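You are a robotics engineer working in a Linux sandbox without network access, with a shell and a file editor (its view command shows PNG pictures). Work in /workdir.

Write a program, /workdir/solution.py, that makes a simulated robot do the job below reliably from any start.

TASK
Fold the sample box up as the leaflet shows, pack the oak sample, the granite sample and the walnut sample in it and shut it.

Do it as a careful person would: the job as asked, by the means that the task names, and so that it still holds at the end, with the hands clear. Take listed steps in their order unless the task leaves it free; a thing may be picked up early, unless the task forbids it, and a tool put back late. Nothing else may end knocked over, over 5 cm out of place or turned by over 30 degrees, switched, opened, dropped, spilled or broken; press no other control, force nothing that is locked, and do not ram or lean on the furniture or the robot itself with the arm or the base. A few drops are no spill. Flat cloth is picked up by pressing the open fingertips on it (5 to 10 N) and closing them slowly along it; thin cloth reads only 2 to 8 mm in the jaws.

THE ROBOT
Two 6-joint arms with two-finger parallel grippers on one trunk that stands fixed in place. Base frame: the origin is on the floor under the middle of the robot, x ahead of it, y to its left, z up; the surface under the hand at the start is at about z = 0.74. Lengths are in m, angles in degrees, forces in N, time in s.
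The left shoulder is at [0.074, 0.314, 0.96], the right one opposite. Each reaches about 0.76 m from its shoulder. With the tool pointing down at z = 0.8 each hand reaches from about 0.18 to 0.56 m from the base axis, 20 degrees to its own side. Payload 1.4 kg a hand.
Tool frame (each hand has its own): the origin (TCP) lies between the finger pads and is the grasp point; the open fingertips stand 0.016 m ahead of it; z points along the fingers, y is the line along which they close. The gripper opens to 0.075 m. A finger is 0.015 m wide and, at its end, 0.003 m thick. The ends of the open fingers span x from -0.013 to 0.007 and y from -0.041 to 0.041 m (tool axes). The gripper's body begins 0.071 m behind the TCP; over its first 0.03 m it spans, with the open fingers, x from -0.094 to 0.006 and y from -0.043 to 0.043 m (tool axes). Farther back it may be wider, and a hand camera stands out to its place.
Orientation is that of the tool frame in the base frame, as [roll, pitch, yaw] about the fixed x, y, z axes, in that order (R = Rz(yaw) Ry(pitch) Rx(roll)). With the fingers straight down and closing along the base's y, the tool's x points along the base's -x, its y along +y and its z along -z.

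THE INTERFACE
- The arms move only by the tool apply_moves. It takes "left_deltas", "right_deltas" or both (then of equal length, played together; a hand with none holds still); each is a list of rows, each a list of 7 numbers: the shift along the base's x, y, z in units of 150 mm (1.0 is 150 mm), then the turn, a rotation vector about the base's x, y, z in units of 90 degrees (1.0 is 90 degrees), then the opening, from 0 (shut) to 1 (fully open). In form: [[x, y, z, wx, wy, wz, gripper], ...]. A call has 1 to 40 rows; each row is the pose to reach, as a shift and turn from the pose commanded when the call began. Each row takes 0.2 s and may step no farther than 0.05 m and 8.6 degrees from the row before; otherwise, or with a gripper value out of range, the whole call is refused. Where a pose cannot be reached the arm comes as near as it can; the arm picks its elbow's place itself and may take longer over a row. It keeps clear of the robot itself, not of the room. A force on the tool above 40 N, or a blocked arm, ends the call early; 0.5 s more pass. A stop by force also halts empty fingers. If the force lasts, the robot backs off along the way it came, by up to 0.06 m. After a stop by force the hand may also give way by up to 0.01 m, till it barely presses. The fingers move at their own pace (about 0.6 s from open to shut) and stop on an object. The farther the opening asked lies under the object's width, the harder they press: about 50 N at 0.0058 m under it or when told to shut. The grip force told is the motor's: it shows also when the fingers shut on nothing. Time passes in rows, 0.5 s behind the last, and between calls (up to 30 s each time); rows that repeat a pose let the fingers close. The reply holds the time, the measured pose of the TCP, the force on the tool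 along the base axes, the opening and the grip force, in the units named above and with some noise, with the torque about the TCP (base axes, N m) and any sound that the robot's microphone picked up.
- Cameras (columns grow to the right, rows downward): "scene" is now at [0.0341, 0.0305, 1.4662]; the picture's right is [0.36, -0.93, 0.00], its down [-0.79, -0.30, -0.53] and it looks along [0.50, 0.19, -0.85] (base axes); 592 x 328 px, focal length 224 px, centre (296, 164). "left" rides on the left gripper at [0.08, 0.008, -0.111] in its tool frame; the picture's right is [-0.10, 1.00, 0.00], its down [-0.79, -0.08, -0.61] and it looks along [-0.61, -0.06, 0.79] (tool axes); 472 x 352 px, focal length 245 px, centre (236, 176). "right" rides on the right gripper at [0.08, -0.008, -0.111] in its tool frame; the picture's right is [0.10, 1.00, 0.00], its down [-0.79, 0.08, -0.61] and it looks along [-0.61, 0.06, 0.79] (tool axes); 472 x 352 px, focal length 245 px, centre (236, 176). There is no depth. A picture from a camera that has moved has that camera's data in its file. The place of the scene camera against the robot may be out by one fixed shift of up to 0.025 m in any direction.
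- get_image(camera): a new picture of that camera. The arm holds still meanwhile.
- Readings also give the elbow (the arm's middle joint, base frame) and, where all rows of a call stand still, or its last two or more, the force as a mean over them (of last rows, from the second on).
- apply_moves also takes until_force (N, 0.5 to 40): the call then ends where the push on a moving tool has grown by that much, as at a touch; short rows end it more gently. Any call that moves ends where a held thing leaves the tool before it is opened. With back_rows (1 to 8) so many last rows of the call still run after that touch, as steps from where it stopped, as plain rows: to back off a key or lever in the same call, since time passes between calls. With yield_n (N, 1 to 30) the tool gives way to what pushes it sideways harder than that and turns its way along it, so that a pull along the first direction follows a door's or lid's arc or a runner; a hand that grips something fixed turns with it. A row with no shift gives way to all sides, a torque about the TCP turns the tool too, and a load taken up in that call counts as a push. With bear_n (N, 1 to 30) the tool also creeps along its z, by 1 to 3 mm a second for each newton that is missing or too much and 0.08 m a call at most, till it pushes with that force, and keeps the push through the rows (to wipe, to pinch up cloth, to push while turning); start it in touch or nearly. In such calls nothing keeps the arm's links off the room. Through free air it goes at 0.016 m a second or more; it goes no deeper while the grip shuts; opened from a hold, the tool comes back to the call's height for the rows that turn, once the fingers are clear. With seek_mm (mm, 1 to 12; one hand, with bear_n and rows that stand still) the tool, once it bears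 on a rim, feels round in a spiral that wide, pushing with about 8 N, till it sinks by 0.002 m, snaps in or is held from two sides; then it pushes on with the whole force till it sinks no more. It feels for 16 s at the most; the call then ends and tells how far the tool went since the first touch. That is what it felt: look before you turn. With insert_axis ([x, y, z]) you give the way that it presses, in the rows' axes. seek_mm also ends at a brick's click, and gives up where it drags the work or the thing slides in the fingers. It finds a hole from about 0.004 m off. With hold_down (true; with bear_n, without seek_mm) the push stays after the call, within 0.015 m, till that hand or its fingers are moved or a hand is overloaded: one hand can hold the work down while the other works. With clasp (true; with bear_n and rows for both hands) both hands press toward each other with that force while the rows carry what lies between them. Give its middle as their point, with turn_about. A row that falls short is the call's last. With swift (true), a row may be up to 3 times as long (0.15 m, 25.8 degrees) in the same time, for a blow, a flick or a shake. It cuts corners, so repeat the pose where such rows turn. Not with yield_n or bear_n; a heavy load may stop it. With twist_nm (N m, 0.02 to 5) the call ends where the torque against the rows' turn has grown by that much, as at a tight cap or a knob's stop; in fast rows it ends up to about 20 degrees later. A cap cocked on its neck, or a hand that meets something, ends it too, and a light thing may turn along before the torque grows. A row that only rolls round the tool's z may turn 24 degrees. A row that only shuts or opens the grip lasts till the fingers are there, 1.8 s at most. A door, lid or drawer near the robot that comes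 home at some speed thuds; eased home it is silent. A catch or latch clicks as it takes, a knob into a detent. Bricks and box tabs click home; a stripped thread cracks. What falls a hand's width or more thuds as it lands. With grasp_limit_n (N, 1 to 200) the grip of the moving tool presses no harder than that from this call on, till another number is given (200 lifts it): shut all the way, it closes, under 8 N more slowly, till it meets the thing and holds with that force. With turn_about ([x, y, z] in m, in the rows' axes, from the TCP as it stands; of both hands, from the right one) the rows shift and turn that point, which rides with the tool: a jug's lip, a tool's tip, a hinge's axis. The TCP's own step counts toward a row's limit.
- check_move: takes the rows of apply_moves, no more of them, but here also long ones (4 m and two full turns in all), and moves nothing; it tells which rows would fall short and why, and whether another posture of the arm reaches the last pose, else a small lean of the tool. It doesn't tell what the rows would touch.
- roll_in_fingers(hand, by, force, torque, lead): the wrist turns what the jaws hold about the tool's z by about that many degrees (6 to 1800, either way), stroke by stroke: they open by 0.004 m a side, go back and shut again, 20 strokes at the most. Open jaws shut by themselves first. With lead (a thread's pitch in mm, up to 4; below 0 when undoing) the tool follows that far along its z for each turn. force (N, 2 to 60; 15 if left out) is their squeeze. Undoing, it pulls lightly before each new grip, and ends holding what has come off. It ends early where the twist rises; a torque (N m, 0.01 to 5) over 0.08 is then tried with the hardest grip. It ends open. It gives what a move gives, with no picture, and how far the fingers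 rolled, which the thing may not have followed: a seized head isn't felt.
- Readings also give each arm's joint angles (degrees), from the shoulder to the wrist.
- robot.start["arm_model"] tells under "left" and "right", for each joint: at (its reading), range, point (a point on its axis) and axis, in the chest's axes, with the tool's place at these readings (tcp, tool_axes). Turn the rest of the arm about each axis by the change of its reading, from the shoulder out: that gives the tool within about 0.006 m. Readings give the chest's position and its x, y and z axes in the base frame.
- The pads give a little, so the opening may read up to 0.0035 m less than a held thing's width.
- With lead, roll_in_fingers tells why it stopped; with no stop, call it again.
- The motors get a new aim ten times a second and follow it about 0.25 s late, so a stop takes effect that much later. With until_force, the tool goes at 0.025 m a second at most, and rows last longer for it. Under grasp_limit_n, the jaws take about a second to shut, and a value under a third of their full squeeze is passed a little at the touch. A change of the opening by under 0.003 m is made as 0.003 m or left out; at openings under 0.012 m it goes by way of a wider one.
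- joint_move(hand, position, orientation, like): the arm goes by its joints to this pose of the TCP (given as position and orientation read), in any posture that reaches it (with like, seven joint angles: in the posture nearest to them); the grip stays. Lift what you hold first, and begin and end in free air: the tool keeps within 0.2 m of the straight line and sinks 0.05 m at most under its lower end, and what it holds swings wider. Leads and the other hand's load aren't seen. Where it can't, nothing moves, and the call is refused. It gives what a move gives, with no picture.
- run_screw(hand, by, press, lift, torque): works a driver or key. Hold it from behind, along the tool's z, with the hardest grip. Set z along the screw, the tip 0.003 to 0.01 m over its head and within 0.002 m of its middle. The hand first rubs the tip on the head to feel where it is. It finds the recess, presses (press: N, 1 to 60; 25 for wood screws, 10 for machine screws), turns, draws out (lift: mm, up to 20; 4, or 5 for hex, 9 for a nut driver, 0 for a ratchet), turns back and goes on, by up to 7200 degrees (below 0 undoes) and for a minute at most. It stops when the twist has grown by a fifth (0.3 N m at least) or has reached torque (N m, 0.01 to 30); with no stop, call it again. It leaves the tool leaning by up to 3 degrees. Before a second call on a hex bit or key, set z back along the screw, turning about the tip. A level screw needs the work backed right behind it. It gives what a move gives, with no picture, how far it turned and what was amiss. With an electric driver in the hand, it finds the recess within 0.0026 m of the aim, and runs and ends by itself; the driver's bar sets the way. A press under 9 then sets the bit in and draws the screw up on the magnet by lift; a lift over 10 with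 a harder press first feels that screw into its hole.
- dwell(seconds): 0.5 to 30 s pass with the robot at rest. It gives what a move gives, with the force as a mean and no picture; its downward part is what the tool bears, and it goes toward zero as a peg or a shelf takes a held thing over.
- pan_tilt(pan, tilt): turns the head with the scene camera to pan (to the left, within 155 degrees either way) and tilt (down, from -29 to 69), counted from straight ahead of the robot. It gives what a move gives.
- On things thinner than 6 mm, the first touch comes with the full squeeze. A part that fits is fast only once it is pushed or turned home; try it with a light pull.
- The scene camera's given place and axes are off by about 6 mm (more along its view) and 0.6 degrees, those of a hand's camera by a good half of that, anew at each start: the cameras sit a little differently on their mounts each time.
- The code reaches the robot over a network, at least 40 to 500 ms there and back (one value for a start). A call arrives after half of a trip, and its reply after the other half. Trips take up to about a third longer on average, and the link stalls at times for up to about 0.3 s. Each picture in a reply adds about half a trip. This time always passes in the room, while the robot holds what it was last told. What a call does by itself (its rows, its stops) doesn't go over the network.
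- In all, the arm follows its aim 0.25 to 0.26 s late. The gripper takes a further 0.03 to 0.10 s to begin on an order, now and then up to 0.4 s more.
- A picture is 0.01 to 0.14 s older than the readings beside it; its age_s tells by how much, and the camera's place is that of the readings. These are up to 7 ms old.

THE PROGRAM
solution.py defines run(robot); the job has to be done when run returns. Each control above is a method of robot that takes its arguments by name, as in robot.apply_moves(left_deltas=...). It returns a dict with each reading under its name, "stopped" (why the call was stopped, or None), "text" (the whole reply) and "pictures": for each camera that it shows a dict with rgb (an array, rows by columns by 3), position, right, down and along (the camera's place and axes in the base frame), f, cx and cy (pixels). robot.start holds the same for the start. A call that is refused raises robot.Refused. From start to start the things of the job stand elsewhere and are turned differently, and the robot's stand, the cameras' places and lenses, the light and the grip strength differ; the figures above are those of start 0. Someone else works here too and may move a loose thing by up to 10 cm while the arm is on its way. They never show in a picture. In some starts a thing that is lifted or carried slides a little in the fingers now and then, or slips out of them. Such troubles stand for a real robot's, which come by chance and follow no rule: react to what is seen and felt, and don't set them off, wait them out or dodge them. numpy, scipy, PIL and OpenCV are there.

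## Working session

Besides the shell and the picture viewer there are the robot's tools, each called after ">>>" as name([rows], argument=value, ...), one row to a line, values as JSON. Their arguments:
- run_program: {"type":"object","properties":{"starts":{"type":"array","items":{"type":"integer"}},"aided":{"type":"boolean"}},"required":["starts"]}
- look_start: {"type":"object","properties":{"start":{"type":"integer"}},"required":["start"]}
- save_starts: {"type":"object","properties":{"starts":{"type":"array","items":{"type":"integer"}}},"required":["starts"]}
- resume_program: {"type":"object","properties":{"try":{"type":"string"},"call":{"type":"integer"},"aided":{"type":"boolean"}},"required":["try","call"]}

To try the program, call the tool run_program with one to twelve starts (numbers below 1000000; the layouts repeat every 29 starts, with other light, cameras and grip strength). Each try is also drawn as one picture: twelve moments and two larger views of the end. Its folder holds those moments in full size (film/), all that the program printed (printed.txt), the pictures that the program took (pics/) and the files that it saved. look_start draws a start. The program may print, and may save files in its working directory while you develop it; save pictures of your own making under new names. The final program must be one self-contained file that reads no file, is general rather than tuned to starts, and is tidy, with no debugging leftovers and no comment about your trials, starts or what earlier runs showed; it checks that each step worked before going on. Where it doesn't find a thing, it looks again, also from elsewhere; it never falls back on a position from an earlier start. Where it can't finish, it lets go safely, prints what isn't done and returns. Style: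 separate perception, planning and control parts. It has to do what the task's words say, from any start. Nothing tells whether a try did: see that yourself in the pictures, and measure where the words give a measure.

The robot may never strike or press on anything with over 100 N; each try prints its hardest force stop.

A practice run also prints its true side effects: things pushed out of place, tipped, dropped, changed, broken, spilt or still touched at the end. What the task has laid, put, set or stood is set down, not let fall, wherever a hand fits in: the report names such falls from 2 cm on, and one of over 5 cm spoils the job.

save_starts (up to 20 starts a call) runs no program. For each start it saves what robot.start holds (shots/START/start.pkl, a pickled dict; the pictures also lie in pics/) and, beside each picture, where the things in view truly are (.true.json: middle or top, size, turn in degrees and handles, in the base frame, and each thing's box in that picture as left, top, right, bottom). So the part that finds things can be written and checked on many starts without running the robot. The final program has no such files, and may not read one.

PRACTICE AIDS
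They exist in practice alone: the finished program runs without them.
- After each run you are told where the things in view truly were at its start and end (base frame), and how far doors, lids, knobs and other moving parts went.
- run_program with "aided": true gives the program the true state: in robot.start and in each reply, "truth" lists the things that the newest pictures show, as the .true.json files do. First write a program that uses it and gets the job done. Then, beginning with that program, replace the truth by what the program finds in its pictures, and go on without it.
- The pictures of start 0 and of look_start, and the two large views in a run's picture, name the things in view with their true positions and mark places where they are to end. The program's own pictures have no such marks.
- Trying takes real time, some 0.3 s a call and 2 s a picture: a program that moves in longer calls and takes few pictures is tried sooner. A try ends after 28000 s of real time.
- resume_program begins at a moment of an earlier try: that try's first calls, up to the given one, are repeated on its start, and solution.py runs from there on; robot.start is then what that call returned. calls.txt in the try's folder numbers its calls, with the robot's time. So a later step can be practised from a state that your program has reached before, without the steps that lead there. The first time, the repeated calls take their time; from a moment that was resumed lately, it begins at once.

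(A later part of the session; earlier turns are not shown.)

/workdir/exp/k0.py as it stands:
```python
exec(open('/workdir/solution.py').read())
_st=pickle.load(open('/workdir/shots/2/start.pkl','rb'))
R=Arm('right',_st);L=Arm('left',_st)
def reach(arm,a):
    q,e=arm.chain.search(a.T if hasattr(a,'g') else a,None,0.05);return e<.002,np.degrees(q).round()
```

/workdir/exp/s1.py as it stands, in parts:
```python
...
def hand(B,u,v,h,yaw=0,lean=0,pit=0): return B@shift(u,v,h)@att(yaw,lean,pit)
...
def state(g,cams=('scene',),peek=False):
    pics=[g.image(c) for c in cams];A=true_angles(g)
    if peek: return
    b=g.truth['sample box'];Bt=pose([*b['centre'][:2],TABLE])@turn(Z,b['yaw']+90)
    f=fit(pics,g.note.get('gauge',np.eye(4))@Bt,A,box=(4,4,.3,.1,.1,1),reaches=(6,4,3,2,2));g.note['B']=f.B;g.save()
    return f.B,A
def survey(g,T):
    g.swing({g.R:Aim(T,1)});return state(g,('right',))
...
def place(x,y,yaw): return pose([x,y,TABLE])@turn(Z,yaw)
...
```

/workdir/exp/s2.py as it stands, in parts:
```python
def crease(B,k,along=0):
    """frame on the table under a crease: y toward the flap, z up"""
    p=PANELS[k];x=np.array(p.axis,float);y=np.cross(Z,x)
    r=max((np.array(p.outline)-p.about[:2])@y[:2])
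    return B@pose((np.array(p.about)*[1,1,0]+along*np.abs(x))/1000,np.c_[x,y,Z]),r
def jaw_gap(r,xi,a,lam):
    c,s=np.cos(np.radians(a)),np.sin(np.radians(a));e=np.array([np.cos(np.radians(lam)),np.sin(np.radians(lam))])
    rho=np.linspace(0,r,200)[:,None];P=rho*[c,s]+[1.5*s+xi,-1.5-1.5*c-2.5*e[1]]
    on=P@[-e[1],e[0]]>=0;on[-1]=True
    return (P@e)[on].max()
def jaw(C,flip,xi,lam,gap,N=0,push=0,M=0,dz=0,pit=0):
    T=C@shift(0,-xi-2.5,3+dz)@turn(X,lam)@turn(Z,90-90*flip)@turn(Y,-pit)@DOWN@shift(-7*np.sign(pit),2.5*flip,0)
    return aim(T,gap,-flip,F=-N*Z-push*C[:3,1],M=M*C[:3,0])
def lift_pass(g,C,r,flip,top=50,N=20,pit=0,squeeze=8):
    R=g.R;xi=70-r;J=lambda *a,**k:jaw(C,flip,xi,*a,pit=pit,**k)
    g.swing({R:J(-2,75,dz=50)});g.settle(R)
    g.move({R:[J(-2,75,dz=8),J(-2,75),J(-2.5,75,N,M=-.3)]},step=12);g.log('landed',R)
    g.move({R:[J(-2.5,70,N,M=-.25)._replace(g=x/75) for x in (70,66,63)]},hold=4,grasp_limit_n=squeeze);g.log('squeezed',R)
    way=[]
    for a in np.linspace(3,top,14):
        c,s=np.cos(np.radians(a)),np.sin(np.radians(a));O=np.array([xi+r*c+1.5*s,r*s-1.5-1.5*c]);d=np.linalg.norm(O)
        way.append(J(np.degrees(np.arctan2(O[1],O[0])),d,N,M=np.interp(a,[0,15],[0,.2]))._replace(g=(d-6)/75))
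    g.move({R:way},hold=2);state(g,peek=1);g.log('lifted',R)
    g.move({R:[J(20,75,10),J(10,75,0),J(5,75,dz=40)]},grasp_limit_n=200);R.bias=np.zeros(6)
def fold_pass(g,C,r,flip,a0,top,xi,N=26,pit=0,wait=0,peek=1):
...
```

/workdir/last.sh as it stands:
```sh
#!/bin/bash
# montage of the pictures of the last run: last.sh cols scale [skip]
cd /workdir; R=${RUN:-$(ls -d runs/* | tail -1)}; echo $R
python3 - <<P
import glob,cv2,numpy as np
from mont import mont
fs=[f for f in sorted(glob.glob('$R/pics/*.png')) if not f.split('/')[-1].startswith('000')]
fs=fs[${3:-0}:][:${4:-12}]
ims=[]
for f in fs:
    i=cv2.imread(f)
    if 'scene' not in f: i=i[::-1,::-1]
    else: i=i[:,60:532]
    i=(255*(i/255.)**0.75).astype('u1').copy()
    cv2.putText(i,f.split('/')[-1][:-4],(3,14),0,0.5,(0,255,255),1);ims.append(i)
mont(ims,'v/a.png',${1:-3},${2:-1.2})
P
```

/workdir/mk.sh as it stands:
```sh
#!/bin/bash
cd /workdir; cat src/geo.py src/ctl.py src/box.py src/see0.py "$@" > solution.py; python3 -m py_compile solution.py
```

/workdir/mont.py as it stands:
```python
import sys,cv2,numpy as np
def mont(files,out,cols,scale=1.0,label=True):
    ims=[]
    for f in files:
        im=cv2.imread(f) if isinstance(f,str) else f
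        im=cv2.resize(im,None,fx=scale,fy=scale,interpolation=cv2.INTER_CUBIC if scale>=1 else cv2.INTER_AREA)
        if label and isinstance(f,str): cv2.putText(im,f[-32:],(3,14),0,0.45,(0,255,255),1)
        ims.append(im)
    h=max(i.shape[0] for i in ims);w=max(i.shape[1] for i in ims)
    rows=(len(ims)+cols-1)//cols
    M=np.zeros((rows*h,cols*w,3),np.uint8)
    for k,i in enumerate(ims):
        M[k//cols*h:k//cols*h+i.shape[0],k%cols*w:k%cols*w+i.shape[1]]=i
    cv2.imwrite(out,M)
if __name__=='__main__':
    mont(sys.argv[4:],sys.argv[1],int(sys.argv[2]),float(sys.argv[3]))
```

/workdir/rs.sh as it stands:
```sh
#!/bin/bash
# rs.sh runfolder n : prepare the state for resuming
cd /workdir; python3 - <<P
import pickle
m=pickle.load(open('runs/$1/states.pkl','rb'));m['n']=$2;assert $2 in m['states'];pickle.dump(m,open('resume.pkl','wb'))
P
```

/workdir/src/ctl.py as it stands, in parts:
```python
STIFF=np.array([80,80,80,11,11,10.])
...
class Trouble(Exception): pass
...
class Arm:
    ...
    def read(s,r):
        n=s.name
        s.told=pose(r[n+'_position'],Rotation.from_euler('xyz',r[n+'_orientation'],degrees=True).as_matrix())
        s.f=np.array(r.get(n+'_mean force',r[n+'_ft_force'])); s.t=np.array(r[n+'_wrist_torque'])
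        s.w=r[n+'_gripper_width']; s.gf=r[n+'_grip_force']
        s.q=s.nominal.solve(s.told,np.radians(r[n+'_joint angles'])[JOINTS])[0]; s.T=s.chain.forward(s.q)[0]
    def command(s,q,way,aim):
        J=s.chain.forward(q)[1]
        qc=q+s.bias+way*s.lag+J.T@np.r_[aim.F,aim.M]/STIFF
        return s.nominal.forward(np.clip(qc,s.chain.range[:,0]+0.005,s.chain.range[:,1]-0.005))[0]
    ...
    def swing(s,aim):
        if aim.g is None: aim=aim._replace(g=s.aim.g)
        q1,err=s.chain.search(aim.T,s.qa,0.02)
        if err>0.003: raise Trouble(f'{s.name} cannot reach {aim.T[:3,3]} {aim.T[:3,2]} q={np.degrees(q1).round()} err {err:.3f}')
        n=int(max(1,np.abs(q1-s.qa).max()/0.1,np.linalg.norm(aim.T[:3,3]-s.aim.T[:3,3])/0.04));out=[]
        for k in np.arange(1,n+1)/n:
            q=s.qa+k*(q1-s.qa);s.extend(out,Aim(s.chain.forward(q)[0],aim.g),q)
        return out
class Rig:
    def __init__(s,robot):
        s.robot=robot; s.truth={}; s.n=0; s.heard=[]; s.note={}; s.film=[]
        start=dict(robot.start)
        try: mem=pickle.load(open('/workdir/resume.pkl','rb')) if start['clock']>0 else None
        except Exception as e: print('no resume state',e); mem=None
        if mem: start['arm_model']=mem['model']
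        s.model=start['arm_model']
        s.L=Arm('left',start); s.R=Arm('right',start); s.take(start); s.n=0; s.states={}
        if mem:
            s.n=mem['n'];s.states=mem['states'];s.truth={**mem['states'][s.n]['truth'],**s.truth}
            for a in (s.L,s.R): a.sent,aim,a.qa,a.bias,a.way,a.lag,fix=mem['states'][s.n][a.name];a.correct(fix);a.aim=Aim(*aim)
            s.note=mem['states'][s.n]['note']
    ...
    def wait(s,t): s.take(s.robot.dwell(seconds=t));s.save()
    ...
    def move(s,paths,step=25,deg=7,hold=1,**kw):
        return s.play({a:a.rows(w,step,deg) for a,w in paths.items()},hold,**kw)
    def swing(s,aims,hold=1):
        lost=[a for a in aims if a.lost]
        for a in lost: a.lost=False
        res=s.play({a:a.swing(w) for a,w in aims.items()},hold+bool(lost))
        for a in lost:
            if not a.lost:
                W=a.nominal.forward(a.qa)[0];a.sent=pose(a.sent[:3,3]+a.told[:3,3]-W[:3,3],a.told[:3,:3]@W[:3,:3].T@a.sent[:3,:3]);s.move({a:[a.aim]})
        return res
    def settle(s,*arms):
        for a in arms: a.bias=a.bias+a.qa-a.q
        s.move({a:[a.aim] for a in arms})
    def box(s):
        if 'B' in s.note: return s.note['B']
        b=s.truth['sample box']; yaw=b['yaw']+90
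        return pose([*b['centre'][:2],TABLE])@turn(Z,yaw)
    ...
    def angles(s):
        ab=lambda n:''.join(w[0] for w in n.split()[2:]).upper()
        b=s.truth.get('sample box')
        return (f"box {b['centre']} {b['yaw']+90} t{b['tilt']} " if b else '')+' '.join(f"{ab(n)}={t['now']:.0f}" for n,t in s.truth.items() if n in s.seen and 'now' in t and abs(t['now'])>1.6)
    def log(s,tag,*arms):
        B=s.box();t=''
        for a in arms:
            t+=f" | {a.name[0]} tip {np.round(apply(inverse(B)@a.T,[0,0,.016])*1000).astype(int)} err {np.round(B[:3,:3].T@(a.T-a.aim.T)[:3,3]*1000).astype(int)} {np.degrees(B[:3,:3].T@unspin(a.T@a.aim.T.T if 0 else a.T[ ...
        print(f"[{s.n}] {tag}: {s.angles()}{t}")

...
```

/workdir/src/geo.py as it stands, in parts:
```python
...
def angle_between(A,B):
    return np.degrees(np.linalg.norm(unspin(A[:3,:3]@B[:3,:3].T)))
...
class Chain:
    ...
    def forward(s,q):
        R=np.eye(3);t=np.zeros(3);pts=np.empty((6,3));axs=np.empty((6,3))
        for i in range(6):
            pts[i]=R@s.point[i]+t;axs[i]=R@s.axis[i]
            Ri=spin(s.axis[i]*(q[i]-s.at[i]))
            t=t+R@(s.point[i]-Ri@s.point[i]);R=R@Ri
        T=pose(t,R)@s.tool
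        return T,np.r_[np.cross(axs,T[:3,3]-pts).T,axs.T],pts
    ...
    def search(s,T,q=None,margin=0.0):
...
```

>>> resume_program(try="054_start2", call=215, aided=true)

```text
start 2: the program ran to its end; ended at 492 s after 9 calls; force stops 0; side effects: sample box lid is still touched; picture: runs/055_start2/film.png
truly, at the start (base frame, m): sample box middle [0.454, -0.297, 0.741], turned -126.0 degrees; oak sample middle [0.657, 0.135, 0.758], turned -178.0 degrees; sample box inside top [0.456, -0.298, 0.743], turned -126.0 degrees; granite sample middle [0.661, 0.029, 0.758], turned -178.0 degrees; walnut sample middle [0.665, -0.077, 0.758], turned -178.0 degrees; orange work t-shirt middle [0.437, 0.073, 0.751], its own corners (two of the hem, then the upper outer ends) [[0.392, 0.23, 0.749], [0.484, 0.23, 0.75], [0.537, 0.128, 0.75], [0.336, 0.128, 0.75]], the middle of its top edge [0.437, 0.256, 0.742], 28% lying open; sample box inner wall middle [0.328, -0.204, 0.741], turned to -0.0 degrees (shut 90.0, open 0.0); sample box wall top middle [0.35, -0.22, 0.741], turned to -0.0 degrees (shut 90.0, open 0.0); sample box front wall middle [0.373, -0.236, 0.741], turned to -0.0 degrees (shut 90.0, open 0.0); sample box right front ear middle [0.297, -0.337, 0.741], turned to -0.0 degrees (shut 90.0, open 0.0); sample box left front ear middle [0.447, -0.134, 0.741], turned to -0.0 degrees (shut 90.0, open 0.0); sample box right side middle [0.379, -0.398, 0.741], turned to 0.0 degrees (shut 90.0, open 0.0); sample box left side middle [0.529, -0.195, 0.741], turned to 0.0 degrees (shut 90.0, open 0.0); sample box back wall middle [0.536, -0.357, 0.741], turned to -0.0 degrees (shut 90.0, open 0.0); sample box right back ear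 middle [0.461, -0.458, 0.741], turned to 0.0 degrees (shut 90.0, open 0.0); sample box left back ear middle [0.61, -0.255, 0.741], turned to 0.0 degrees (shut 90.0, open 0.0)
truly, at the end (base frame, m): sample box middle [0.351, -0.423, 0.742], turned 0.0 degrees; oak sample middle [0.657, 0.135, 0.758], turned -178.0 degrees; granite sample middle [0.661, 0.029, 0.758], turned -178.0 degrees; walnut sample middle [0.665, -0.077, 0.758], turned -178.0 degrees; sample box right lid wing middle [0.466, -0.222, 0.741], turned to 0.1 degrees (shut 90.0, open 0.0); sample box lid middle [0.35, -0.226, 0.741], turned to 0.0 degrees (shut 90.0, open 0.0); sample box lid flap middle [0.35, -0.134, 0.742], turned to 0.1 degrees (shut 90.0, open 0.0); sample box right back ear middle [0.424, -0.349, 0.765], turned to 88.7 degrees (shut 90.0, open 0.0); sample box back wall middle [0.351, -0.322, 0.742], turned to -0.0 degrees (shut 90.0, open 0.0); sample box right side middle [0.452, -0.423, 0.766], turned to 91.1 degrees (shut 90.0, open 0.0); sample box left lid wing middle [0.235, -0.223, 0.742], turned to 1.2 degrees (shut 90.0, open 0.0); sample box left back ear middle [0.278, -0.35, 0.765], turned to 89.2 degrees (shut 90.0, open 0.0); sample box left side middle [0.251, -0.424, 0.766], turned to 91.6 degrees (shut 90.0, open 0.0); orange work t-shirt middle [0.437, 0.072, 0.751], its own corners (two of the hem, then the upper outer ends) [[0.392, 0.23, 0.749], [0.483, 0.23, 0.75], [0.537, 0.128, 0.75], [0.336, 0.128, 0.75]], the middle of its top edge [0.437, 0.256, 0.742], 28% lying open; sample board middle [0.661, 0.029, 0.744], turned -178.0 degrees
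truly, parts that move: sample box inner wall turns from 90 (shut) to 0 (open) degrees: -0 at the start, -0 to 85.8 on the way, 85.8 at the end; sample box wall top turns from 90 (shut) to 0 (open) degrees: -0 at the start, -0 to 93.3 on the way, 93.3 at the end; sample box front wall turns from 90 (shut) to 0 (open) degrees: -0 at the start, -0 to 89.4 on the way, 89.4 at the end; sample box right front ear turns from 90 (shut) to 0 (open) degrees: -0 at the start, -0 to -0 on the way, -0 at the end; sample box left front ear turns from 90 (shut) to 0 (open) degrees: -0 at the start, -0 to -0 on the way, -0 at the end; sample box right side turns from 90 (shut) to 0 (open) degrees: 0 at the start, 0 to 91.1 on the way, 91.1 at the end; sample box left side turns from 90 (shut) to 0 (open) degrees: 0 at the start, 0 to 91.6 on the way, 91.6 at the end; sample box back wall turns from 90 (shut) to 0 (open) degrees: -0 at the start, -0 to -0 on the way, -0 at the end
[218] 3 6.1: box [0.351, -0.423, 0.742] 90.0 t0 IW=86 RS=91 LS=92 RBE=89 LBE=89 RLW=3 | r tip [ 208 -102    3] err [3 0 0] [0 0 0] F [ 1 -3 18] w67
[220] 6 5.7: box [0.351, -0.423, 0.742] 90.0 t0 IW=86 RS=91 LS=92 RBE=89 LBE=89 RLW=6 | r tip [ 208 -102    4] err [3 0 0] [0 0 0] F [ 1 -3 19] w66
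[222] 10 5.0: box [0.351, -0.423, 0.742] 90.0 t0 IW=86 RS=91 LS=92 RBE=89 LBE=89 RLW=10 | r tip [ 208 -102    5] err [3 0 0] [0 0 0] F [ 1 -4 19] w66
[224] 15 0.2: box [0.351, -0.423, 0.742] 90.0 t0 IW=86 RS=91 LS=92 RBE=89 LBE=89 | r tip [ 207 -100    7] err [2 2 0] [0 0 0] F [ 1 -2 19] w62
```

```bash
cd /workdir && ./last.sh 3 1.0 0 6
```

```text
runs/055_start2
```

View /workdir/v/a.png

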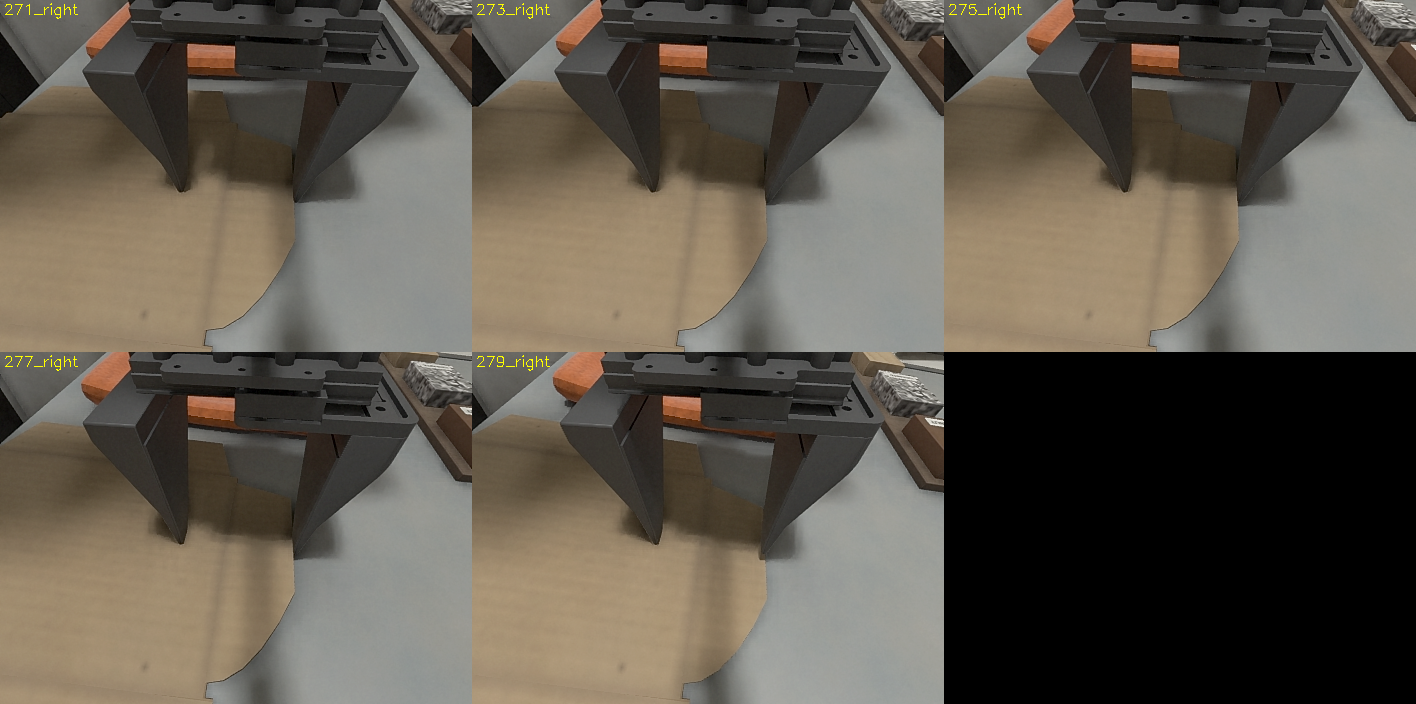

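```bash
cd /workdir && cat > exp/r.py <<'E'
def run(robot):
    g=Rig(robot);L,R=g.L,g.R;B=g.box()
    k=('wing',-1);C,r=crease(B,k,205);flip=-1;N=28;xi=70-r
    J=lambda *a,**k:jaw(C,flip,xi,*a,pit=0,**k)
    g.move({R:[J(-2,67,N,M=0)._replace(g=55/75)]},hold=3,grasp_limit_n=13);g.log(f'{R.gf}',R)
    for a in (5,10,15,20,30,40,50):
        c,s=np.cos(np.radians(a)),np.sin(np.radians(a));O=np.array([xi+r*c+1.5*s,r*s-1.5-1.5*c]);d=np.linalg.norm(O)
        g.move({R:[J(np.degrees(np.arctan2(O[1],O[0])),d,N,M=np.interp(a,[0,15],[0,.2]))._replace(g=(d-12)/75)]},hold=2,deg=2)
        state(g,('right',),1);g.log(f'{a} {R.gf}',R)
E
./mk.sh exp/s1.py exp/s2.py exp/r.py && ./rs.sh 054_start2 215
python3 - <<'E'
import re
s=open('/workdir/src/ctl.py').read()
s=s.replace("""if n in s.seen and 'now' in t and abs(t['now'])>1.6)""","""if n in s.seen and 'now' in t and abs(t['now'])>1.6 and (abs(t['now']-s.shown.get(n,999))>.9 and not s.shown.update({n:t['now']})))""").replace("s.robot=robot; s.truth={};","s.robot=robot; s.shown={}; s.truth={};").replace("and abs(t['now'])>1.6 and (abs(t['now']-s.shown.get(n,999))","and (abs(t['now']-s.shown.get(n,0))")
open('/workdir/src/ctl.py','w').write(s)
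E
./mk.sh exp/s1.py exp/s2.py exp/r.py
```

```text
(no output)
```

>>> resume_program(try="054_start2", call=215, aided=true)

```text
start 2: the program ran to its end; ended at 500 s after 15 calls; force stops 0; side effects: sample box lid is still touched; sample box right dust is still touched; picture: runs/056_start2/film.png
truly, at the start (base frame, m): sample box middle [0.454, -0.297, 0.741], turned -126.0 degrees; oak sample middle [0.657, 0.135, 0.758], turned -178.0 degrees; sample box inside top [0.456, -0.298, 0.743], turned -126.0 degrees; granite sample middle [0.661, 0.029, 0.758], turned -178.0 degrees; walnut sample middle [0.665, -0.077, 0.758], turned -178.0 degrees; orange work t-shirt middle [0.437, 0.073, 0.751], its own corners (two of the hem, then the upper outer ends) [[0.392, 0.23, 0.749], [0.484, 0.23, 0.75], [0.537, 0.128, 0.75], [0.336, 0.128, 0.75]], the middle of its top edge [0.437, 0.256, 0.742], 28% lying open; sample box inner wall middle [0.328, -0.204, 0.741], turned to -0.0 degrees (shut 90.0, open 0.0); sample box wall top middle [0.35, -0.22, 0.741], turned to -0.0 degrees (shut 90.0, open 0.0); sample box front wall middle [0.373, -0.236, 0.741], turned to -0.0 degrees (shut 90.0, open 0.0); sample box right front ear middle [0.297, -0.337, 0.741], turned to -0.0 degrees (shut 90.0, open 0.0); sample box left front ear middle [0.447, -0.134, 0.741], turned to -0.0 degrees (shut 90.0, open 0.0); sample box right side middle [0.379, -0.398, 0.741], turned to 0.0 degrees (shut 90.0, open 0.0); sample box left side middle [0.529, -0.195, 0.741], turned to 0.0 degrees (shut 90.0, open 0.0); sample box back wall middle [0.536, -0.357, 0.741], turned to -0.0 degrees (shut 90.0, open 0.0); sample box right back ear middle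 [0.461, -0.458, 0.741], turned to 0.0 degrees (shut 90.0, open 0.0); sample box left back ear middle [0.61, -0.255, 0.741], turned to 0.0 degrees (shut 90.0, open 0.0)
truly, at the end (base frame, m): sample box middle [0.351, -0.423, 0.742], turned 0.0 degrees; oak sample middle [0.657, 0.135, 0.758], turned -178.0 degrees; sample box inside top [0.351, -0.421, 0.743], turned 0.0 degrees; granite sample middle [0.661, 0.029, 0.758], turned -178.0 degrees; walnut sample middle [0.665, -0.077, 0.758], turned -178.0 degrees; sample box right lid wing middle [0.46, -0.222, 0.755], turned to 46.8 degrees (shut 90.0, open 0.0); sample box lid middle [0.35, -0.226, 0.741], turned to 0.0 degrees (shut 90.0, open 0.0); sample box lid flap middle [0.35, -0.134, 0.742], turned to 0.1 degrees (shut 90.0, open 0.0); sample box right back ear middle [0.424, -0.349, 0.765], turned to 88.7 degrees (shut 90.0, open 0.0); sample box back wall middle [0.351, -0.322, 0.742], turned to -0.0 degrees (shut 90.0, open 0.0); sample box right side middle [0.452, -0.423, 0.766], turned to 91.1 degrees (shut 90.0, open 0.0); sample box left lid wing middle [0.234, -0.223, 0.742], turned to 1.2 degrees (shut 90.0, open 0.0); sample box left back ear middle [0.277, -0.35, 0.765], turned to 89.2 degrees (shut 90.0, open 0.0); sample box left side middle [0.25, -0.424, 0.766], turned to 91.6 degrees (shut 90.0, open 0.0); orange work t-shirt middle [0.437, 0.072, 0.751], its own corners (two of the hem, then the upper outer ends) [[0.392, 0.23, 0.749], [0.483, 0.23, 0.75], [0.537, 0.128, 0.75], [0.336, 0.128, 0.75]], the middle of its top edge [0.437, 0.256, 0.742], 28% lying open; sample board middle [0.661, 0.029, 0.744], turned -178.0 degrees
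truly, parts that move: sample box inner wall turns from 90 (shut) to 0 (open) degrees: -0 at the start, -0 to 85.8 on the way, 85.8 at the end; sample box wall top turns from 90 (shut) to 0 (open) degrees: -0 at the start, -0 to 93.3 on the way, 93.3 at the end; sample box front wall turns from 90 (shut) to 0 (open) degrees: -0 at the start, -0 to -0 on the way, -0 at the end; sample box right front ear turns from 90 (shut) to 0 (open) degrees: -0 at the start, -0 to -0 on the way, -0 at the end; sample box left front ear turns from 90 (shut) to 0 (open) degrees: -0 at the start, -0 to -0 on the way, -0 at the end; sample box right side turns from 90 (shut) to 0 (open) degrees: 0 at the start, 0 to 91.1 on the way, 91.1 at the end; sample box left side turns from 90 (shut) to 0 (open) degrees: 0 at the start, 0 to 91.6 on the way, 91.6 at the end; sample box back wall turns from 90 (shut) to 0 (open) degrees: -0 at the start, -0 to -0 on the way, -0 at the end
[216] 10.4: box [0.351, -0.423, 0.742] 90.0 t0 IW=86 WT=93 LS=92 RBE=89 LBE=89 RLW=2 LLW=1 | r tip [ 209 -101    1] err [ 4 -1 -1] [0 0 0] F [ 1 -3 26] w66
[218] 5 9.9: box [0.351, -0.423, 0.742] 90.0 t0 RLW=5 | r tip [ 208 -101    3] err [ 3  1 -1] [0 0 0] F [ 1 -3 26] w66
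[220] 10 10.4: box [0.351, -0.423, 0.742] 90.0 t0 RLW=10 | r tip [ 207 -101    4] err [ 2  2 -1] [0 0 0] F [ 1 -2 26] w66
[222] 15 9.3: box [0.351, -0.423, 0.742] 90.0 t0 RLW=14 | r tip [208 -99   5] err [ 3  2 -2] [0 0 0] F [ 1 -2 26] w66
[224] 20 8.8: box [0.351, -0.423, 0.742] 90.0 t0 RLW=18 | r tip [207 -98   7] err [ 2  3 -2] [1 0 0] F [ 1 -2 26] w65
[226] 30 10.5: box [0.351, -0.423, 0.742] 90.0 t0 RLW=29 | r tip [208 -97  10] err [ 3  3 -2] [1 0 0] F [ 0  0 26] w64
[228] 40 9.5: box [0.351, -0.423, 0.742] 90.0 t0 RLW=38 | r tip [207 -93  12] err [ 2  5 -3] [1 0 0] F [ 0 -1 26] w62
[230] 50 7.6: box [0.351, -0.423, 0.742] 90.0 t0 RLW=47 | r tip [205 -90  14] err [ 0  5 -5] [1 0 0] F [-1  0 24] w58
```

```bash
cd /workdir && python3 - <<'E'
s=open('/workdir/exp/s2.py').read()
s=s.replace("top=50,N=20,pit=0,squeeze=8","top=54,N=28,pit=0,squeeze=14").replace("for x in (70,66,63)]","for x in (70,62,55)]").replace("(d-6)/75","(d-12)/75").replace("J(-2.5,70,N,M=-.25)","J(-2.5,68,N,M=-.25)")
open('/workdir/exp/s2.py','w').write(s)
E
cat > exp/r.py <<'E'
def run(robot):
    g=Rig(robot);L,R=g.L,g.R;B=g.box()
    k=('wing',-1);C,r=crease(B,k,205);flip=-1
    lift_pass(g,C,r,flip);B,A=survey(g,hand(B,130,0,170,-90,0,10));g.log('pass 1')
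    C,r=crease(B,k,205)
    if A[k]>10:
        fold_pass(g,C,r,flip,A[k],110,70-r*np.cos(np.radians(A[k])));B,A=survey(g,hand(B,130,0,170,-90,0,10));g.log('pass 2')
        C,r=crease(B,k,205)
        fold_pass(g,C,r,flip,A[k],168,min(45,70-r*np.cos(np.radians(A[k]))));B,A=survey(g,hand(B,130,0,170,-90,0,10));g.log('pass 3')
E
./mk.sh exp/s1.py exp/s2.py exp/r.py && ./rs.sh 054_start2 211
```

```text
(no output)
```

>>> resume_program(try="054_start2", call=211, aided=true)

```text
start 2: the program ran to its end; ended at 544 s after 25 calls; force stops 2, the hardest at 52 N; side effects: none; picture: runs/057_start2/film.png
truly, at the start (base frame, m): sample box middle [0.454, -0.297, 0.741], turned -126.0 degrees; oak sample middle [0.657, 0.135, 0.758], turned -178.0 degrees; sample box inside top [0.456, -0.298, 0.743], turned -126.0 degrees; granite sample middle [0.661, 0.029, 0.758], turned -178.0 degrees; walnut sample middle [0.665, -0.077, 0.758], turned -178.0 degrees; orange work t-shirt middle [0.437, 0.073, 0.751], its own corners (two of the hem, then the upper outer ends) [[0.392, 0.23, 0.749], [0.484, 0.23, 0.75], [0.537, 0.128, 0.75], [0.336, 0.128, 0.75]], the middle of its top edge [0.437, 0.256, 0.742], 28% lying open; sample box inner wall middle [0.328, -0.204, 0.741], turned to -0.0 degrees (shut 90.0, open 0.0); sample box wall top middle [0.35, -0.22, 0.741], turned to -0.0 degrees (shut 90.0, open 0.0); sample box front wall middle [0.373, -0.236, 0.741], turned to -0.0 degrees (shut 90.0, open 0.0); sample box right front ear middle [0.297, -0.337, 0.741], turned to -0.0 degrees (shut 90.0, open 0.0); sample box left front ear middle [0.447, -0.134, 0.741], turned to -0.0 degrees (shut 90.0, open 0.0); sample box right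 side middle [0.379, -0.398, 0.741], turned to 0.0 degrees (shut 90.0, open 0.0); sample box left side middle [0.529, -0.195, 0.741], turned to 0.0 degrees (shut 90.0, open 0.0); sample box back wall middle [0.536, -0.357, 0.741], turned to -0.0 degrees (shut 90.0, open 0.0); sample box right back ear middle [0.461, -0.458, 0.741], turned to 0.0 degrees (shut 90.0, open 0.0); sample box left back ear middle [0.61, -0.255, 0.741], turned to 0.0 degrees (shut 90.0, open 0.0)
truly, at the end (base frame, m): sample box middle [0.324, -0.443, 0.741], turned 11.0 degrees; oak sample middle [0.657, 0.135, 0.758], turned -178.0 degrees; sample box inside top [0.323, -0.441, 0.743], turned 11.0 degrees; granite sample middle [0.661, 0.029, 0.758], turned -178.0 degrees; walnut sample middle [0.665, -0.077, 0.758], turned -178.0 degrees; sample box right back ear middle [0.382, -0.356, 0.765], turned to 88.5 degrees (shut 90.0, open 0.0); sample box back wall middle [0.304, -0.343, 0.742], turned to 0.0 degrees (shut 90.0, open 0.0); sample box lid middle [0.286, -0.249, 0.742], turned to -0.0 degrees (shut 90.0, open 0.0); sample box right lid wing middle [0.396, -0.225, 0.752], turned to 35.3 degrees (shut 90.0, open 0.0); sample box left back ear middle [0.238, -0.384, 0.765], turned to 88.6 degrees (shut 90.0, open 0.0); sample box right side middle [0.423, -0.424, 0.766], turned to 91.1 degrees (shut 90.0, open 0.0); sample box lid flap middle [0.269, -0.159, 0.742], turned to 0.2 degrees (shut 90.0, open 0.0); sample box left lid wing middle [0.172, -0.268, 0.742], turned to 1.2 degrees (shut 90.0, open 0.0); sample box left side middle [0.225, -0.462, 0.766], turned to 91.5 degrees (shut 90.0, open 0.0); sample box wall top middle [0.338, -0.515, 0.79], turned to 93.3 degrees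 (shut 90.0, open 0.0); sample box inner wall middle [0.337, -0.511, 0.766], turned to 85.8 degrees (shut 90.0, open 0.0)
truly, parts that move: sample box inner wall turns from 90 (shut) to 0 (open) degrees: -0 at the start, -0 to 85.8 on the way, 85.8 at the end; sample box wall top turns from 90 (shut) to 0 (open) degrees: -0 at the start, -0 to 93.3 on the way, 93.3 at the end; sample box front wall turns from 90 (shut) to 0 (open) degrees: -0 at the start, -0 to 89.4 on the way, 89.4 at the end; sample box right front ear turns from 90 (shut) to 0 (open) degrees: -0 at the start, -0 to -0 on the way, -0 at the end; sample box left front ear turns from 90 (shut) to 0 (open) degrees: -0 at the start, -0 to -0 on the way, -0 at the end; sample box right side turns from 90 (shut) to 0 (open) degrees: 0 at the start, 0 to 91.1 on the way, 91.1 at the end; sample box left side turns from 90 (shut) to 0 (open) degrees: 0 at the start, 0 to 91.6 on the way, 91.5 at the end; sample box back wall turns from 90 (shut) to 0 (open) degrees: -0 at the start, -0 to -0 on the way, 0 at the end
[214] landed: box [0.351, -0.423, 0.742] 90.0 t0 IW=86 RS=91 LS=92 RBE=89 LBE=89 LLW=1 | r tip [ 208 -104    0] err [ 3  1 -1] [0 0 1] F [-2  6 29] w74
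[215] squeezed: box [0.351, -0.423, 0.742] 90.0 t0  | r tip [ 208 -100    0] err [ 3  2 -1] [0 0 0] F [ 0 -3 26] w68
[217] lifted: box [0.35, -0.424, 0.742] 91.0 t0 RLW=46 | r tip [206 -91  14] err [ 1  3 -5] [ 0 -1  0] F [-1 -1 23] w52
[220] pass 1: box [0.35, -0.424, 0.742] 91.0 t0 WT=93 RLW=22
[222] anchored: box [0.35, -0.424, 0.742] 91.0 t0  | r tip [ 206 -100    2] err [ 1  1 -1] [ 0 -1  0] F [ 0  0 27] w75
  says: ['stopped in row 22 (right hand): the arm was blocked (hand on something outside); the commanded pose is now the measured one']
[224] closed: box [0.338, -0.428, 0.742] 94.0 t0 RLW=49 | r tip [206 -87  18] err [0 0 0] [0 0 0] F [-2 -8 19] w35
[228] pass 2: box [0.337, -0.429, 0.742] 95.0 t0 RLW=20
[230] anchored: box [0.337, -0.429, 0.742] 95.0 t0 RLW=19 | r tip [208 -94   0] err [ 3  9 -2] [1 0 0] F [ 0  1 31] w75
  says: ['stopped in row 15 (right hand): the force on the tool passed its limit at 52 N (the readings are from after the stop); the commanded pose is now the measured one']
[232] closed: box [0.329, -0.436, 0.741] 99.0 t0 RLW=35 | r tip [203 -84  26] err [0 0 0] [0 0 0] F [1 1 3] w26
  says: ['stopped in row 7 (right hand): the force on the tool passed its limit at 52 N (the readings are from after the stop); the commanded pose is now the measured one']
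[236] pass 3: box [0.324, -0.443, 0.741] 101.0 t0 FW=89
```

```bash
cd /workdir && python3 - <<'E'
s=open('/workdir/exp/s2.py').read()
s=s[:s.index('def lift_pass')]+'''def jaw_pass(g,C,r,flip,a0,top,N=28,pit=0,wait=0,squeeze=19):
    R=g.R;f=np.interp;xi=min(70-r*np.cos(np.radians(a0)),r+5);J=lambda *a,**k:jaw(C,flip,xi,*a,pit=pit,**k)
    depth=np.clip(r*np.sin(np.radians(a0))-2.5,0,14)
    def lean(a):
        a=min(a,125);c,s=np.cos(np.radians(a)),np.sin(np.radians(a));O=np.array([xi+r*c+1.5*s,r*s-1.5-1.5*c])
        return min(np.degrees(np.arctan2(O[1],O[0])-np.arcsin(depth/np.linalg.norm(O))),35)
    def P(a,lead,k=1,M=0):
        gap=jaw_gap(r,xi,a,lean(a))
        return J(lean(a),gap-min(lead,2.5)*(a>100),N*k,f(a,[100,160],[7,3])*k,M)._replace(g=np.clip((gap-lead)/75,0,1))
    l0=lean(a0);M0=-.3*(a0<10)
    g.swing({R:J(l0,75,dz=50)});g.settle(R)
    g.move({R:[J(l0,75,dz=8),J(l0,75),J(l0,75,N,M=M0)]},step=12);g.log('landed',R)
    g.move({R:[J(l0,72,N,M=M0)._replace(g=x/75) for x in (70,65)]+[P(a0,12,M=M0)]},hold=4,grasp_limit_n=squeeze);g.log(f'squeezed {R.gf}',R)
    angles=np.linspace(a0,top,int((top-a0)/4.5)+1)[1:];early=[a for a in angles if a-lean(a)<62];late=angles[len(early):]
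    if early: g.move({R:[P(a,12,M=f(a,[0,15,70],[0,.2,0])) for a in early]},hold=2);state(g,peek=1);g.log(f'lifted {early[-1]:.0f} {R.gf}',R)
    if len(late): g.move({R:[P(a,f(a,[late[0],late[0]+25],[12,2.5])) for a in late]},hold=4,grasp_limit_n=200);state(g,peek=1);g.log(f'closed {R.gf}',R)
    if wait: g.wait(wait);state(g,peek=1);g.log('waited',R)
    rest=top*.5;l1=lean(rest)
    g.move({R:[P(a,0,k) for a,k in zip(np.linspace(top,rest,9)[1:],np.linspace(.9,.4,8))]+[J(l1,75,8),J(l1,75),J(l1,75,dz=55)]},grasp_limit_n=200);R.bias=np.zeros(6)
'''
open('/workdir/exp/s2.py','w').write(s)
E
cat > exp/r.py <<'E'
def run(robot):
    g=Rig(robot);L,R=g.L,g.R;B=g.box()
    k=('wing',-1);flip=-1;a=0
    for top in (60,115,168):
        C,r=crease(B,k,205);jaw_pass(g,C,r,flip,a,top);B,A=survey(g,hand(B,130,0,170,-90,0,10));g.log('pass');a=A[k]
        if a<top*.35: break
E
./mk.sh exp/s1.py exp/s2.py exp/r.py && ./rs.sh 054_start2 211
```

```text
(no output)
```

>>> resume_program(try="054_start2", call=211, aided=true)

```text
start 2: the program ran to its end; ended at 552 s after 32 calls; force stops 0; side effects: none; picture: runs/058_start2/film.png
truly, at the start (base frame, m): sample box middle [0.454, -0.297, 0.741], turned -126.0 degrees; oak sample middle [0.657, 0.135, 0.758], turned -178.0 degrees; sample box inside top [0.456, -0.298, 0.743], turned -126.0 degrees; granite sample middle [0.661, 0.029, 0.758], turned -178.0 degrees; walnut sample middle [0.665, -0.077, 0.758], turned -178.0 degrees; orange work t-shirt middle [0.437, 0.073, 0.751], its own corners (two of the hem, then the upper outer ends) [[0.392, 0.23, 0.749], [0.484, 0.23, 0.75], [0.537, 0.128, 0.75], [0.336, 0.128, 0.75]], the middle of its top edge [0.437, 0.256, 0.742], 28%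 lying open; sample box inner wall middle [0.328, -0.204, 0.741], turned to -0.0 degrees (shut 90.0, open 0.0); sample box wall top middle [0.35, -0.22, 0.741], turned to -0.0 degrees (shut 90.0, open 0.0); sample box front wall middle [0.373, -0.236, 0.741], turned to -0.0 degrees (shut 90.0, open 0.0); sample box right front ear middle [0.297, -0.337, 0.741], turned to -0.0 degrees (shut 90.0, open 0.0); sample box left front ear middle [0.447, -0.134, 0.741], turned to -0.0 degrees (shut 90.0, open 0.0); sample box right side middle [0.379, -0.398, 0.741], turned to 0.0 degrees (shut 90.0, open 0.0); sample box left side middle [0.529, -0.195, 0.741], turned to 0.0 degrees (shut 90.0, open 0.0); sample box back wall middle [0.536, -0.357, 0.741], turned to -0.0 degrees (shut 90.0, open 0.0); sample box right back ear middle [0.461, -0.458, 0.741], turned to 0.0 degrees (shut 90.0, open 0.0); sample box left back ear middle [0.61, -0.255, 0.741], turned to 0.0 degrees (shut 90.0, open 0.0)
truly, at the end (base frame, m): sample box middle [0.346, -0.426, 0.742], turned 2.0 degrees; oak sample middle [0.657, 0.135, 0.758], turned -178.0 degrees; sample box inside top [0.346, -0.424, 0.743], turned 2.0 degrees; granite sample middle [0.661, 0.029, 0.758], turned -178.0 degrees; walnut sample middle [0.665, -0.077, 0.758], turned -178.0 degrees; sample box back wall middle [0.343, -0.325, 0.742], turned to -0.0 degrees (shut 90.0, open 0.0); sample box right back ear middle [0.418, -0.35, 0.765], turned to 88.6 degrees (shut 90.0, open 0.0); sample box left back ear middle [0.271, -0.355, 0.765], turned to 89.1 degrees (shut 90.0, open 0.0); sample box lid middle [0.34, -0.229, 0.741], turned to 0.0 degrees (shut 90.0, open 0.0); sample box right lid wing middle [0.436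, -0.223, 0.76], turned to 92.1 degrees (shut 90.0, open 0.0); sample box left lid wing middle [0.224, -0.23, 0.742], turned to 1.2 degrees (shut 90.0, open 0.0); sample box right side middle [0.447, -0.423, 0.766], turned to 91.1 degrees (shut 90.0, open 0.0); sample box left side middle [0.246, -0.429, 0.766], turned to 91.5 degrees (shut 90.0, open 0.0); sample box lid flap middle [0.337, -0.138, 0.742], turned to 0.1 degrees (shut 90.0, open 0.0); sample box wall top middle [0.349, -0.5, 0.79], turned to 93.3 degrees (shut 90.0, open 0.0); sample box inner wall middle [0.349, -0.496, 0.766], turned to 85.8 degrees (shut 90.0, open 0.0)
truly, parts that move: sample box inner wall turns from 90 (shut) to 0 (open) degrees: -0 at the start, -0 to 85.8 on the way, 85.8 at the end; sample box wall top turns from 90 (shut) to 0 (open) degrees: -0 at the start, -0 to 93.3 on the way, 93.3 at the end; sample box front wall turns from 90 (shut) to 0 (open) degrees: -0 at the start, -0 to 89.4 on the way, 89.4 at the end; sample box right front ear turns from 90 (shut) to 0 (open) degrees: -0 at the start, -0 to -0 on the way, -0 at the end; sample box left front ear turns from 90 (shut) to 0 (open) degrees: -0 at the start, -0 to -0 on the way, -0 at the end; sample box right side turns from 90 (shut) to 0 (open) degrees: 0 at the start, 0 to 91.1 on the way, 91.1 at the end; sample box left side turns from 90 (shut) to 0 (open) degrees: 0 at the start, 0 to 91.6 on the way, 91.5 at the end; sample box back wall turns from 90 (shut) to 0 (open) degrees: -0 at the start, -0 to -0 on the way, -0 at the end
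[214] landed: box [0.351, -0.423, 0.742] 90.0 t0 IW=86 RS=91 LS=92 RBE=89 LBE=89 LLW=1 | r tip [ 210 -103   -1] err [ 4  1 -2] [ 0 -1  1] F [-1  2 30] w75
[215] squeezed 15.3: box [0.352, -0.423, 0.742] 90.0 t0  | r tip [209 -97   0] err [ 4  5 -1] [1 0 1] F [ 2 -9 26] w67
  says: ['stopped in row 15 (right hand): the arm was blocked (hand on something outside); the commanded pose is now the measured one']
[217] lifted 60 0.0: box [0.348, -0.426, 0.742] 91.0 t0 RLW=25 | r tip [207 -96  20] err [0 0 0] [0 0 0] F [ 0 -9 21] w48
[221] pass: box [0.346, -0.426, 0.742] 92.0 t0 WT=93
[224] landed: box [0.346, -0.426, 0.742] 92.0 t0  | r tip [206 -97   1] err [ 1  4 -2] [1 0 0] F [ 0  1 30] w75
[225] squeezed 15.7: box [0.346, -0.426, 0.742] 92.0 t0  | r tip [206 -90   0] err [ 1  8 -3] [2 0 0] F [ 1 -8 27] w69
[227] lifted 96 0.0: box [0.346, -0.426, 0.742] 92.0 t0 RLW=113 | r tip [203 -65   7] err [ -2  16 -10] [4 1 0] F [ 0 -5 30] w35
[229] closed 0.1: box [0.346, -0.426, 0.742] 92.0 t0 RLW=126 | r tip [201 -61   4] err [-3 14 -9] [3 1 0] F [ 0  0 36] w27
[232] pass: box [0.346, -0.426, 0.742] 92.0 t0 RLW=67
[235] landed: box [0.346, -0.426, 0.742] 92.0 t0  | r tip [204 -78   9] err [-1  9 -6] [2 0 0] F [ 1  1 28] w74
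[236] squeezed 0.0: box [0.346, -0.426, 0.742] 92.0 t0 RLW=81 | r tip [203 -69   6] err [-1 16 -8] [3 0 0] F [ 1 -8 25] w59
[238] lifted 85 0.1: box [0.346, -0.426, 0.742] 92.0 t0 RLW=99 | r tip [203 -63   7] err [-2 15 -9] [4 0 0] F [ 0 -8 26] w50
[240] closed 0.0: box [0.346, -0.426, 0.742] 92.0 t0 RLW=170 | r tip [201 -44   0] err [-4 10 -6] [1 0 0] F [ 0 -1 31] w9
[243] pass: box [0.346, -0.426, 0.742] 92.0 t0 RLW=92
```

```bash
cd /workdir && python3 - <<'E'
exec(open('/workdir/exp/k0.py').read())
B=place(.351,-.423,90)
C,r=crease(B,('wing',-1),205)
for name,a in (('p1 end',jaw(C,-1,30,32,58,28,7,.04)),('p2 96',jaw(C,-1,33,25,47,28,7)),('p2 end',jaw(C,-1,33,30,33,28,6)),('p3 end',jaw(C,-1,45,35,9,28,3)),('057 end',jaw(C,-1,33,34,35,26,4.7))):
    q=R.chain.search(a.T,None,.02)[0];J=R.chain.forward(q)[1];d=J.T@np.r_[a.F,a.M]/STIFF
    Cc=R.command(q,np.zeros(6),a);print(name,np.degrees(q).round(),np.degrees(d).round(1),np.linalg.norm(Cc[:3,3]-a.T[:3,3]).round(3),angle_between(Cc,a.T).round(1))
print(np.degrees(R.chain.range).round())
E
grep -n -i "blocked" runs/*/printed.txt | cut -c1-150 | tail -20; sed -n 215,219p runs/058_start2/calls.txt | cut -c1-300
```

```text
p1 end [ 24.  28. 134. -12. 102. -69.] [  0.4   7.8   6.4  20.  -10.1   5.2] 0.182 35.3
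p2 96 [ 23.  29. 129.  -1.  99. -69.] [  0.4   7.8   6.3  17.4 -10.    4.6] 0.171 33.0
p2 end [ 24.  28. 136. -11. 102. -69.] [  0.4   7.6   6.   19.2 -10.5   4.8] 0.175 34.2
p3 end [ 28.  28. 145. -24. 105. -67.] [  0.2   6.9   4.9  18.7 -11.2   4.7] 0.16 32.0
057 end [ 25.  28. 139. -18. 104. -69.] [ 0.3  6.9  5.3 18.3 -9.8  4.7] 0.162 31.7
[[-148.  173.]
 [ -88.  118.]
 [   2.  175.]
 [ -88.   88.]
 [   2.  178.]
 [-118.  118.]]
runs/027_start2/printed.txt:1:  says: ['the left forearm leant on something, up to 17 N', 'stopped in row 17 (left hand): the arm was blocked; the com
runs/027_start2/printed.txt:16:  says: ['the left forearm leant on something, up to 23 N', 'stopped in row 2 (left hand): the arm was blocked; the com
runs/028_start2/printed.txt:6:  says: ['stopped in row 13 (left hand): the arm was blocked (hand on something outside); the commanded pose is now the 
runs/029_start2/printed.txt:11:  says: ['stopped in row 2 (left hand): the arm was blocked (hand on something outside); the commanded pose is now the 
runs/057_start2/printed.txt:6:  says: ['stopped in row 22 (right hand): the arm was blocked (hand on something outside); the commanded pose is now the
runs/058_start2/printed.txt:3:  says: ['stopped in row 15 (right hand): the arm was blocked (hand on something outside); the commanded pose is now the
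215 486.8 s apply_moves
216 491.1 s apply_moves
217 491.2 s get_image
218 495.7 s apply_moves
219 499.1 s apply_moves
```

```bash
cd /workdir && python3 - <<'E'
s=open('/workdir/exp/s2.py').read()
s=s.replace("N*k,f(a,[100,160],[7,3])*k,M)","N*k*f(lean(a),[10,30],[1,.82]),f(a,[100,160],[5,2.5])*k,M)").replace("squeeze=19","squeeze=18").replace("np.linalg.norm(O))),35)","np.linalg.norm(O))),32)")
s+='''def fold_flap(g,B,k,along,flip,tops,view):
    a=0
    for top in tops:
        C,r=crease(B,k,along);jaw_pass(g,C,r,flip,a,top,wait=25*(top>172));B,A=survey(g,hand(B,*view));g.log('pass');a=A[k]
        if a<top*.35: raise Trouble('flap')
    return B,A
'''
open('/workdir/exp/s2.py','w').write(s)
E
cat > exp/r.py <<'E'
def run(robot):
    g=Rig(robot);L,R=g.L,g.R;B=g.box()
    B,A=fold_flap(g,B,('wing',1),205,1,(50,120,168),(130,0,170,-90,0,10))
    B,A=fold_flap(g,B,'tuck',-35,1,(50,120,178),(130,0,170,-90,0,10))
E
./mk.sh exp/s1.py exp/s2.py exp/r.py && ./rs.sh 058_start2 243; python3 - <<'E'
exec(open('/workdir/exp/k0.py').read())
B=place(.351,-.423,90)
C,r=crease(B,'tuck',-35);a=jaw(C,1,30,0,75);print(a.T.round(3))
E
```

```text
[[-1.     0.     0.     0.386]
 [ 0.     1.     0.    -0.146]
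 [ 0.     0.    -1.     0.759]
 [ 0.     0.     0.     1.   ]]
```

```bash
cd /workdir && sed -i "s/'tuck',-35/'tuck',30/" exp/r.py && ./mk.sh exp/s1.py exp/s2.py exp/r.py
```

```text
(no output)
```

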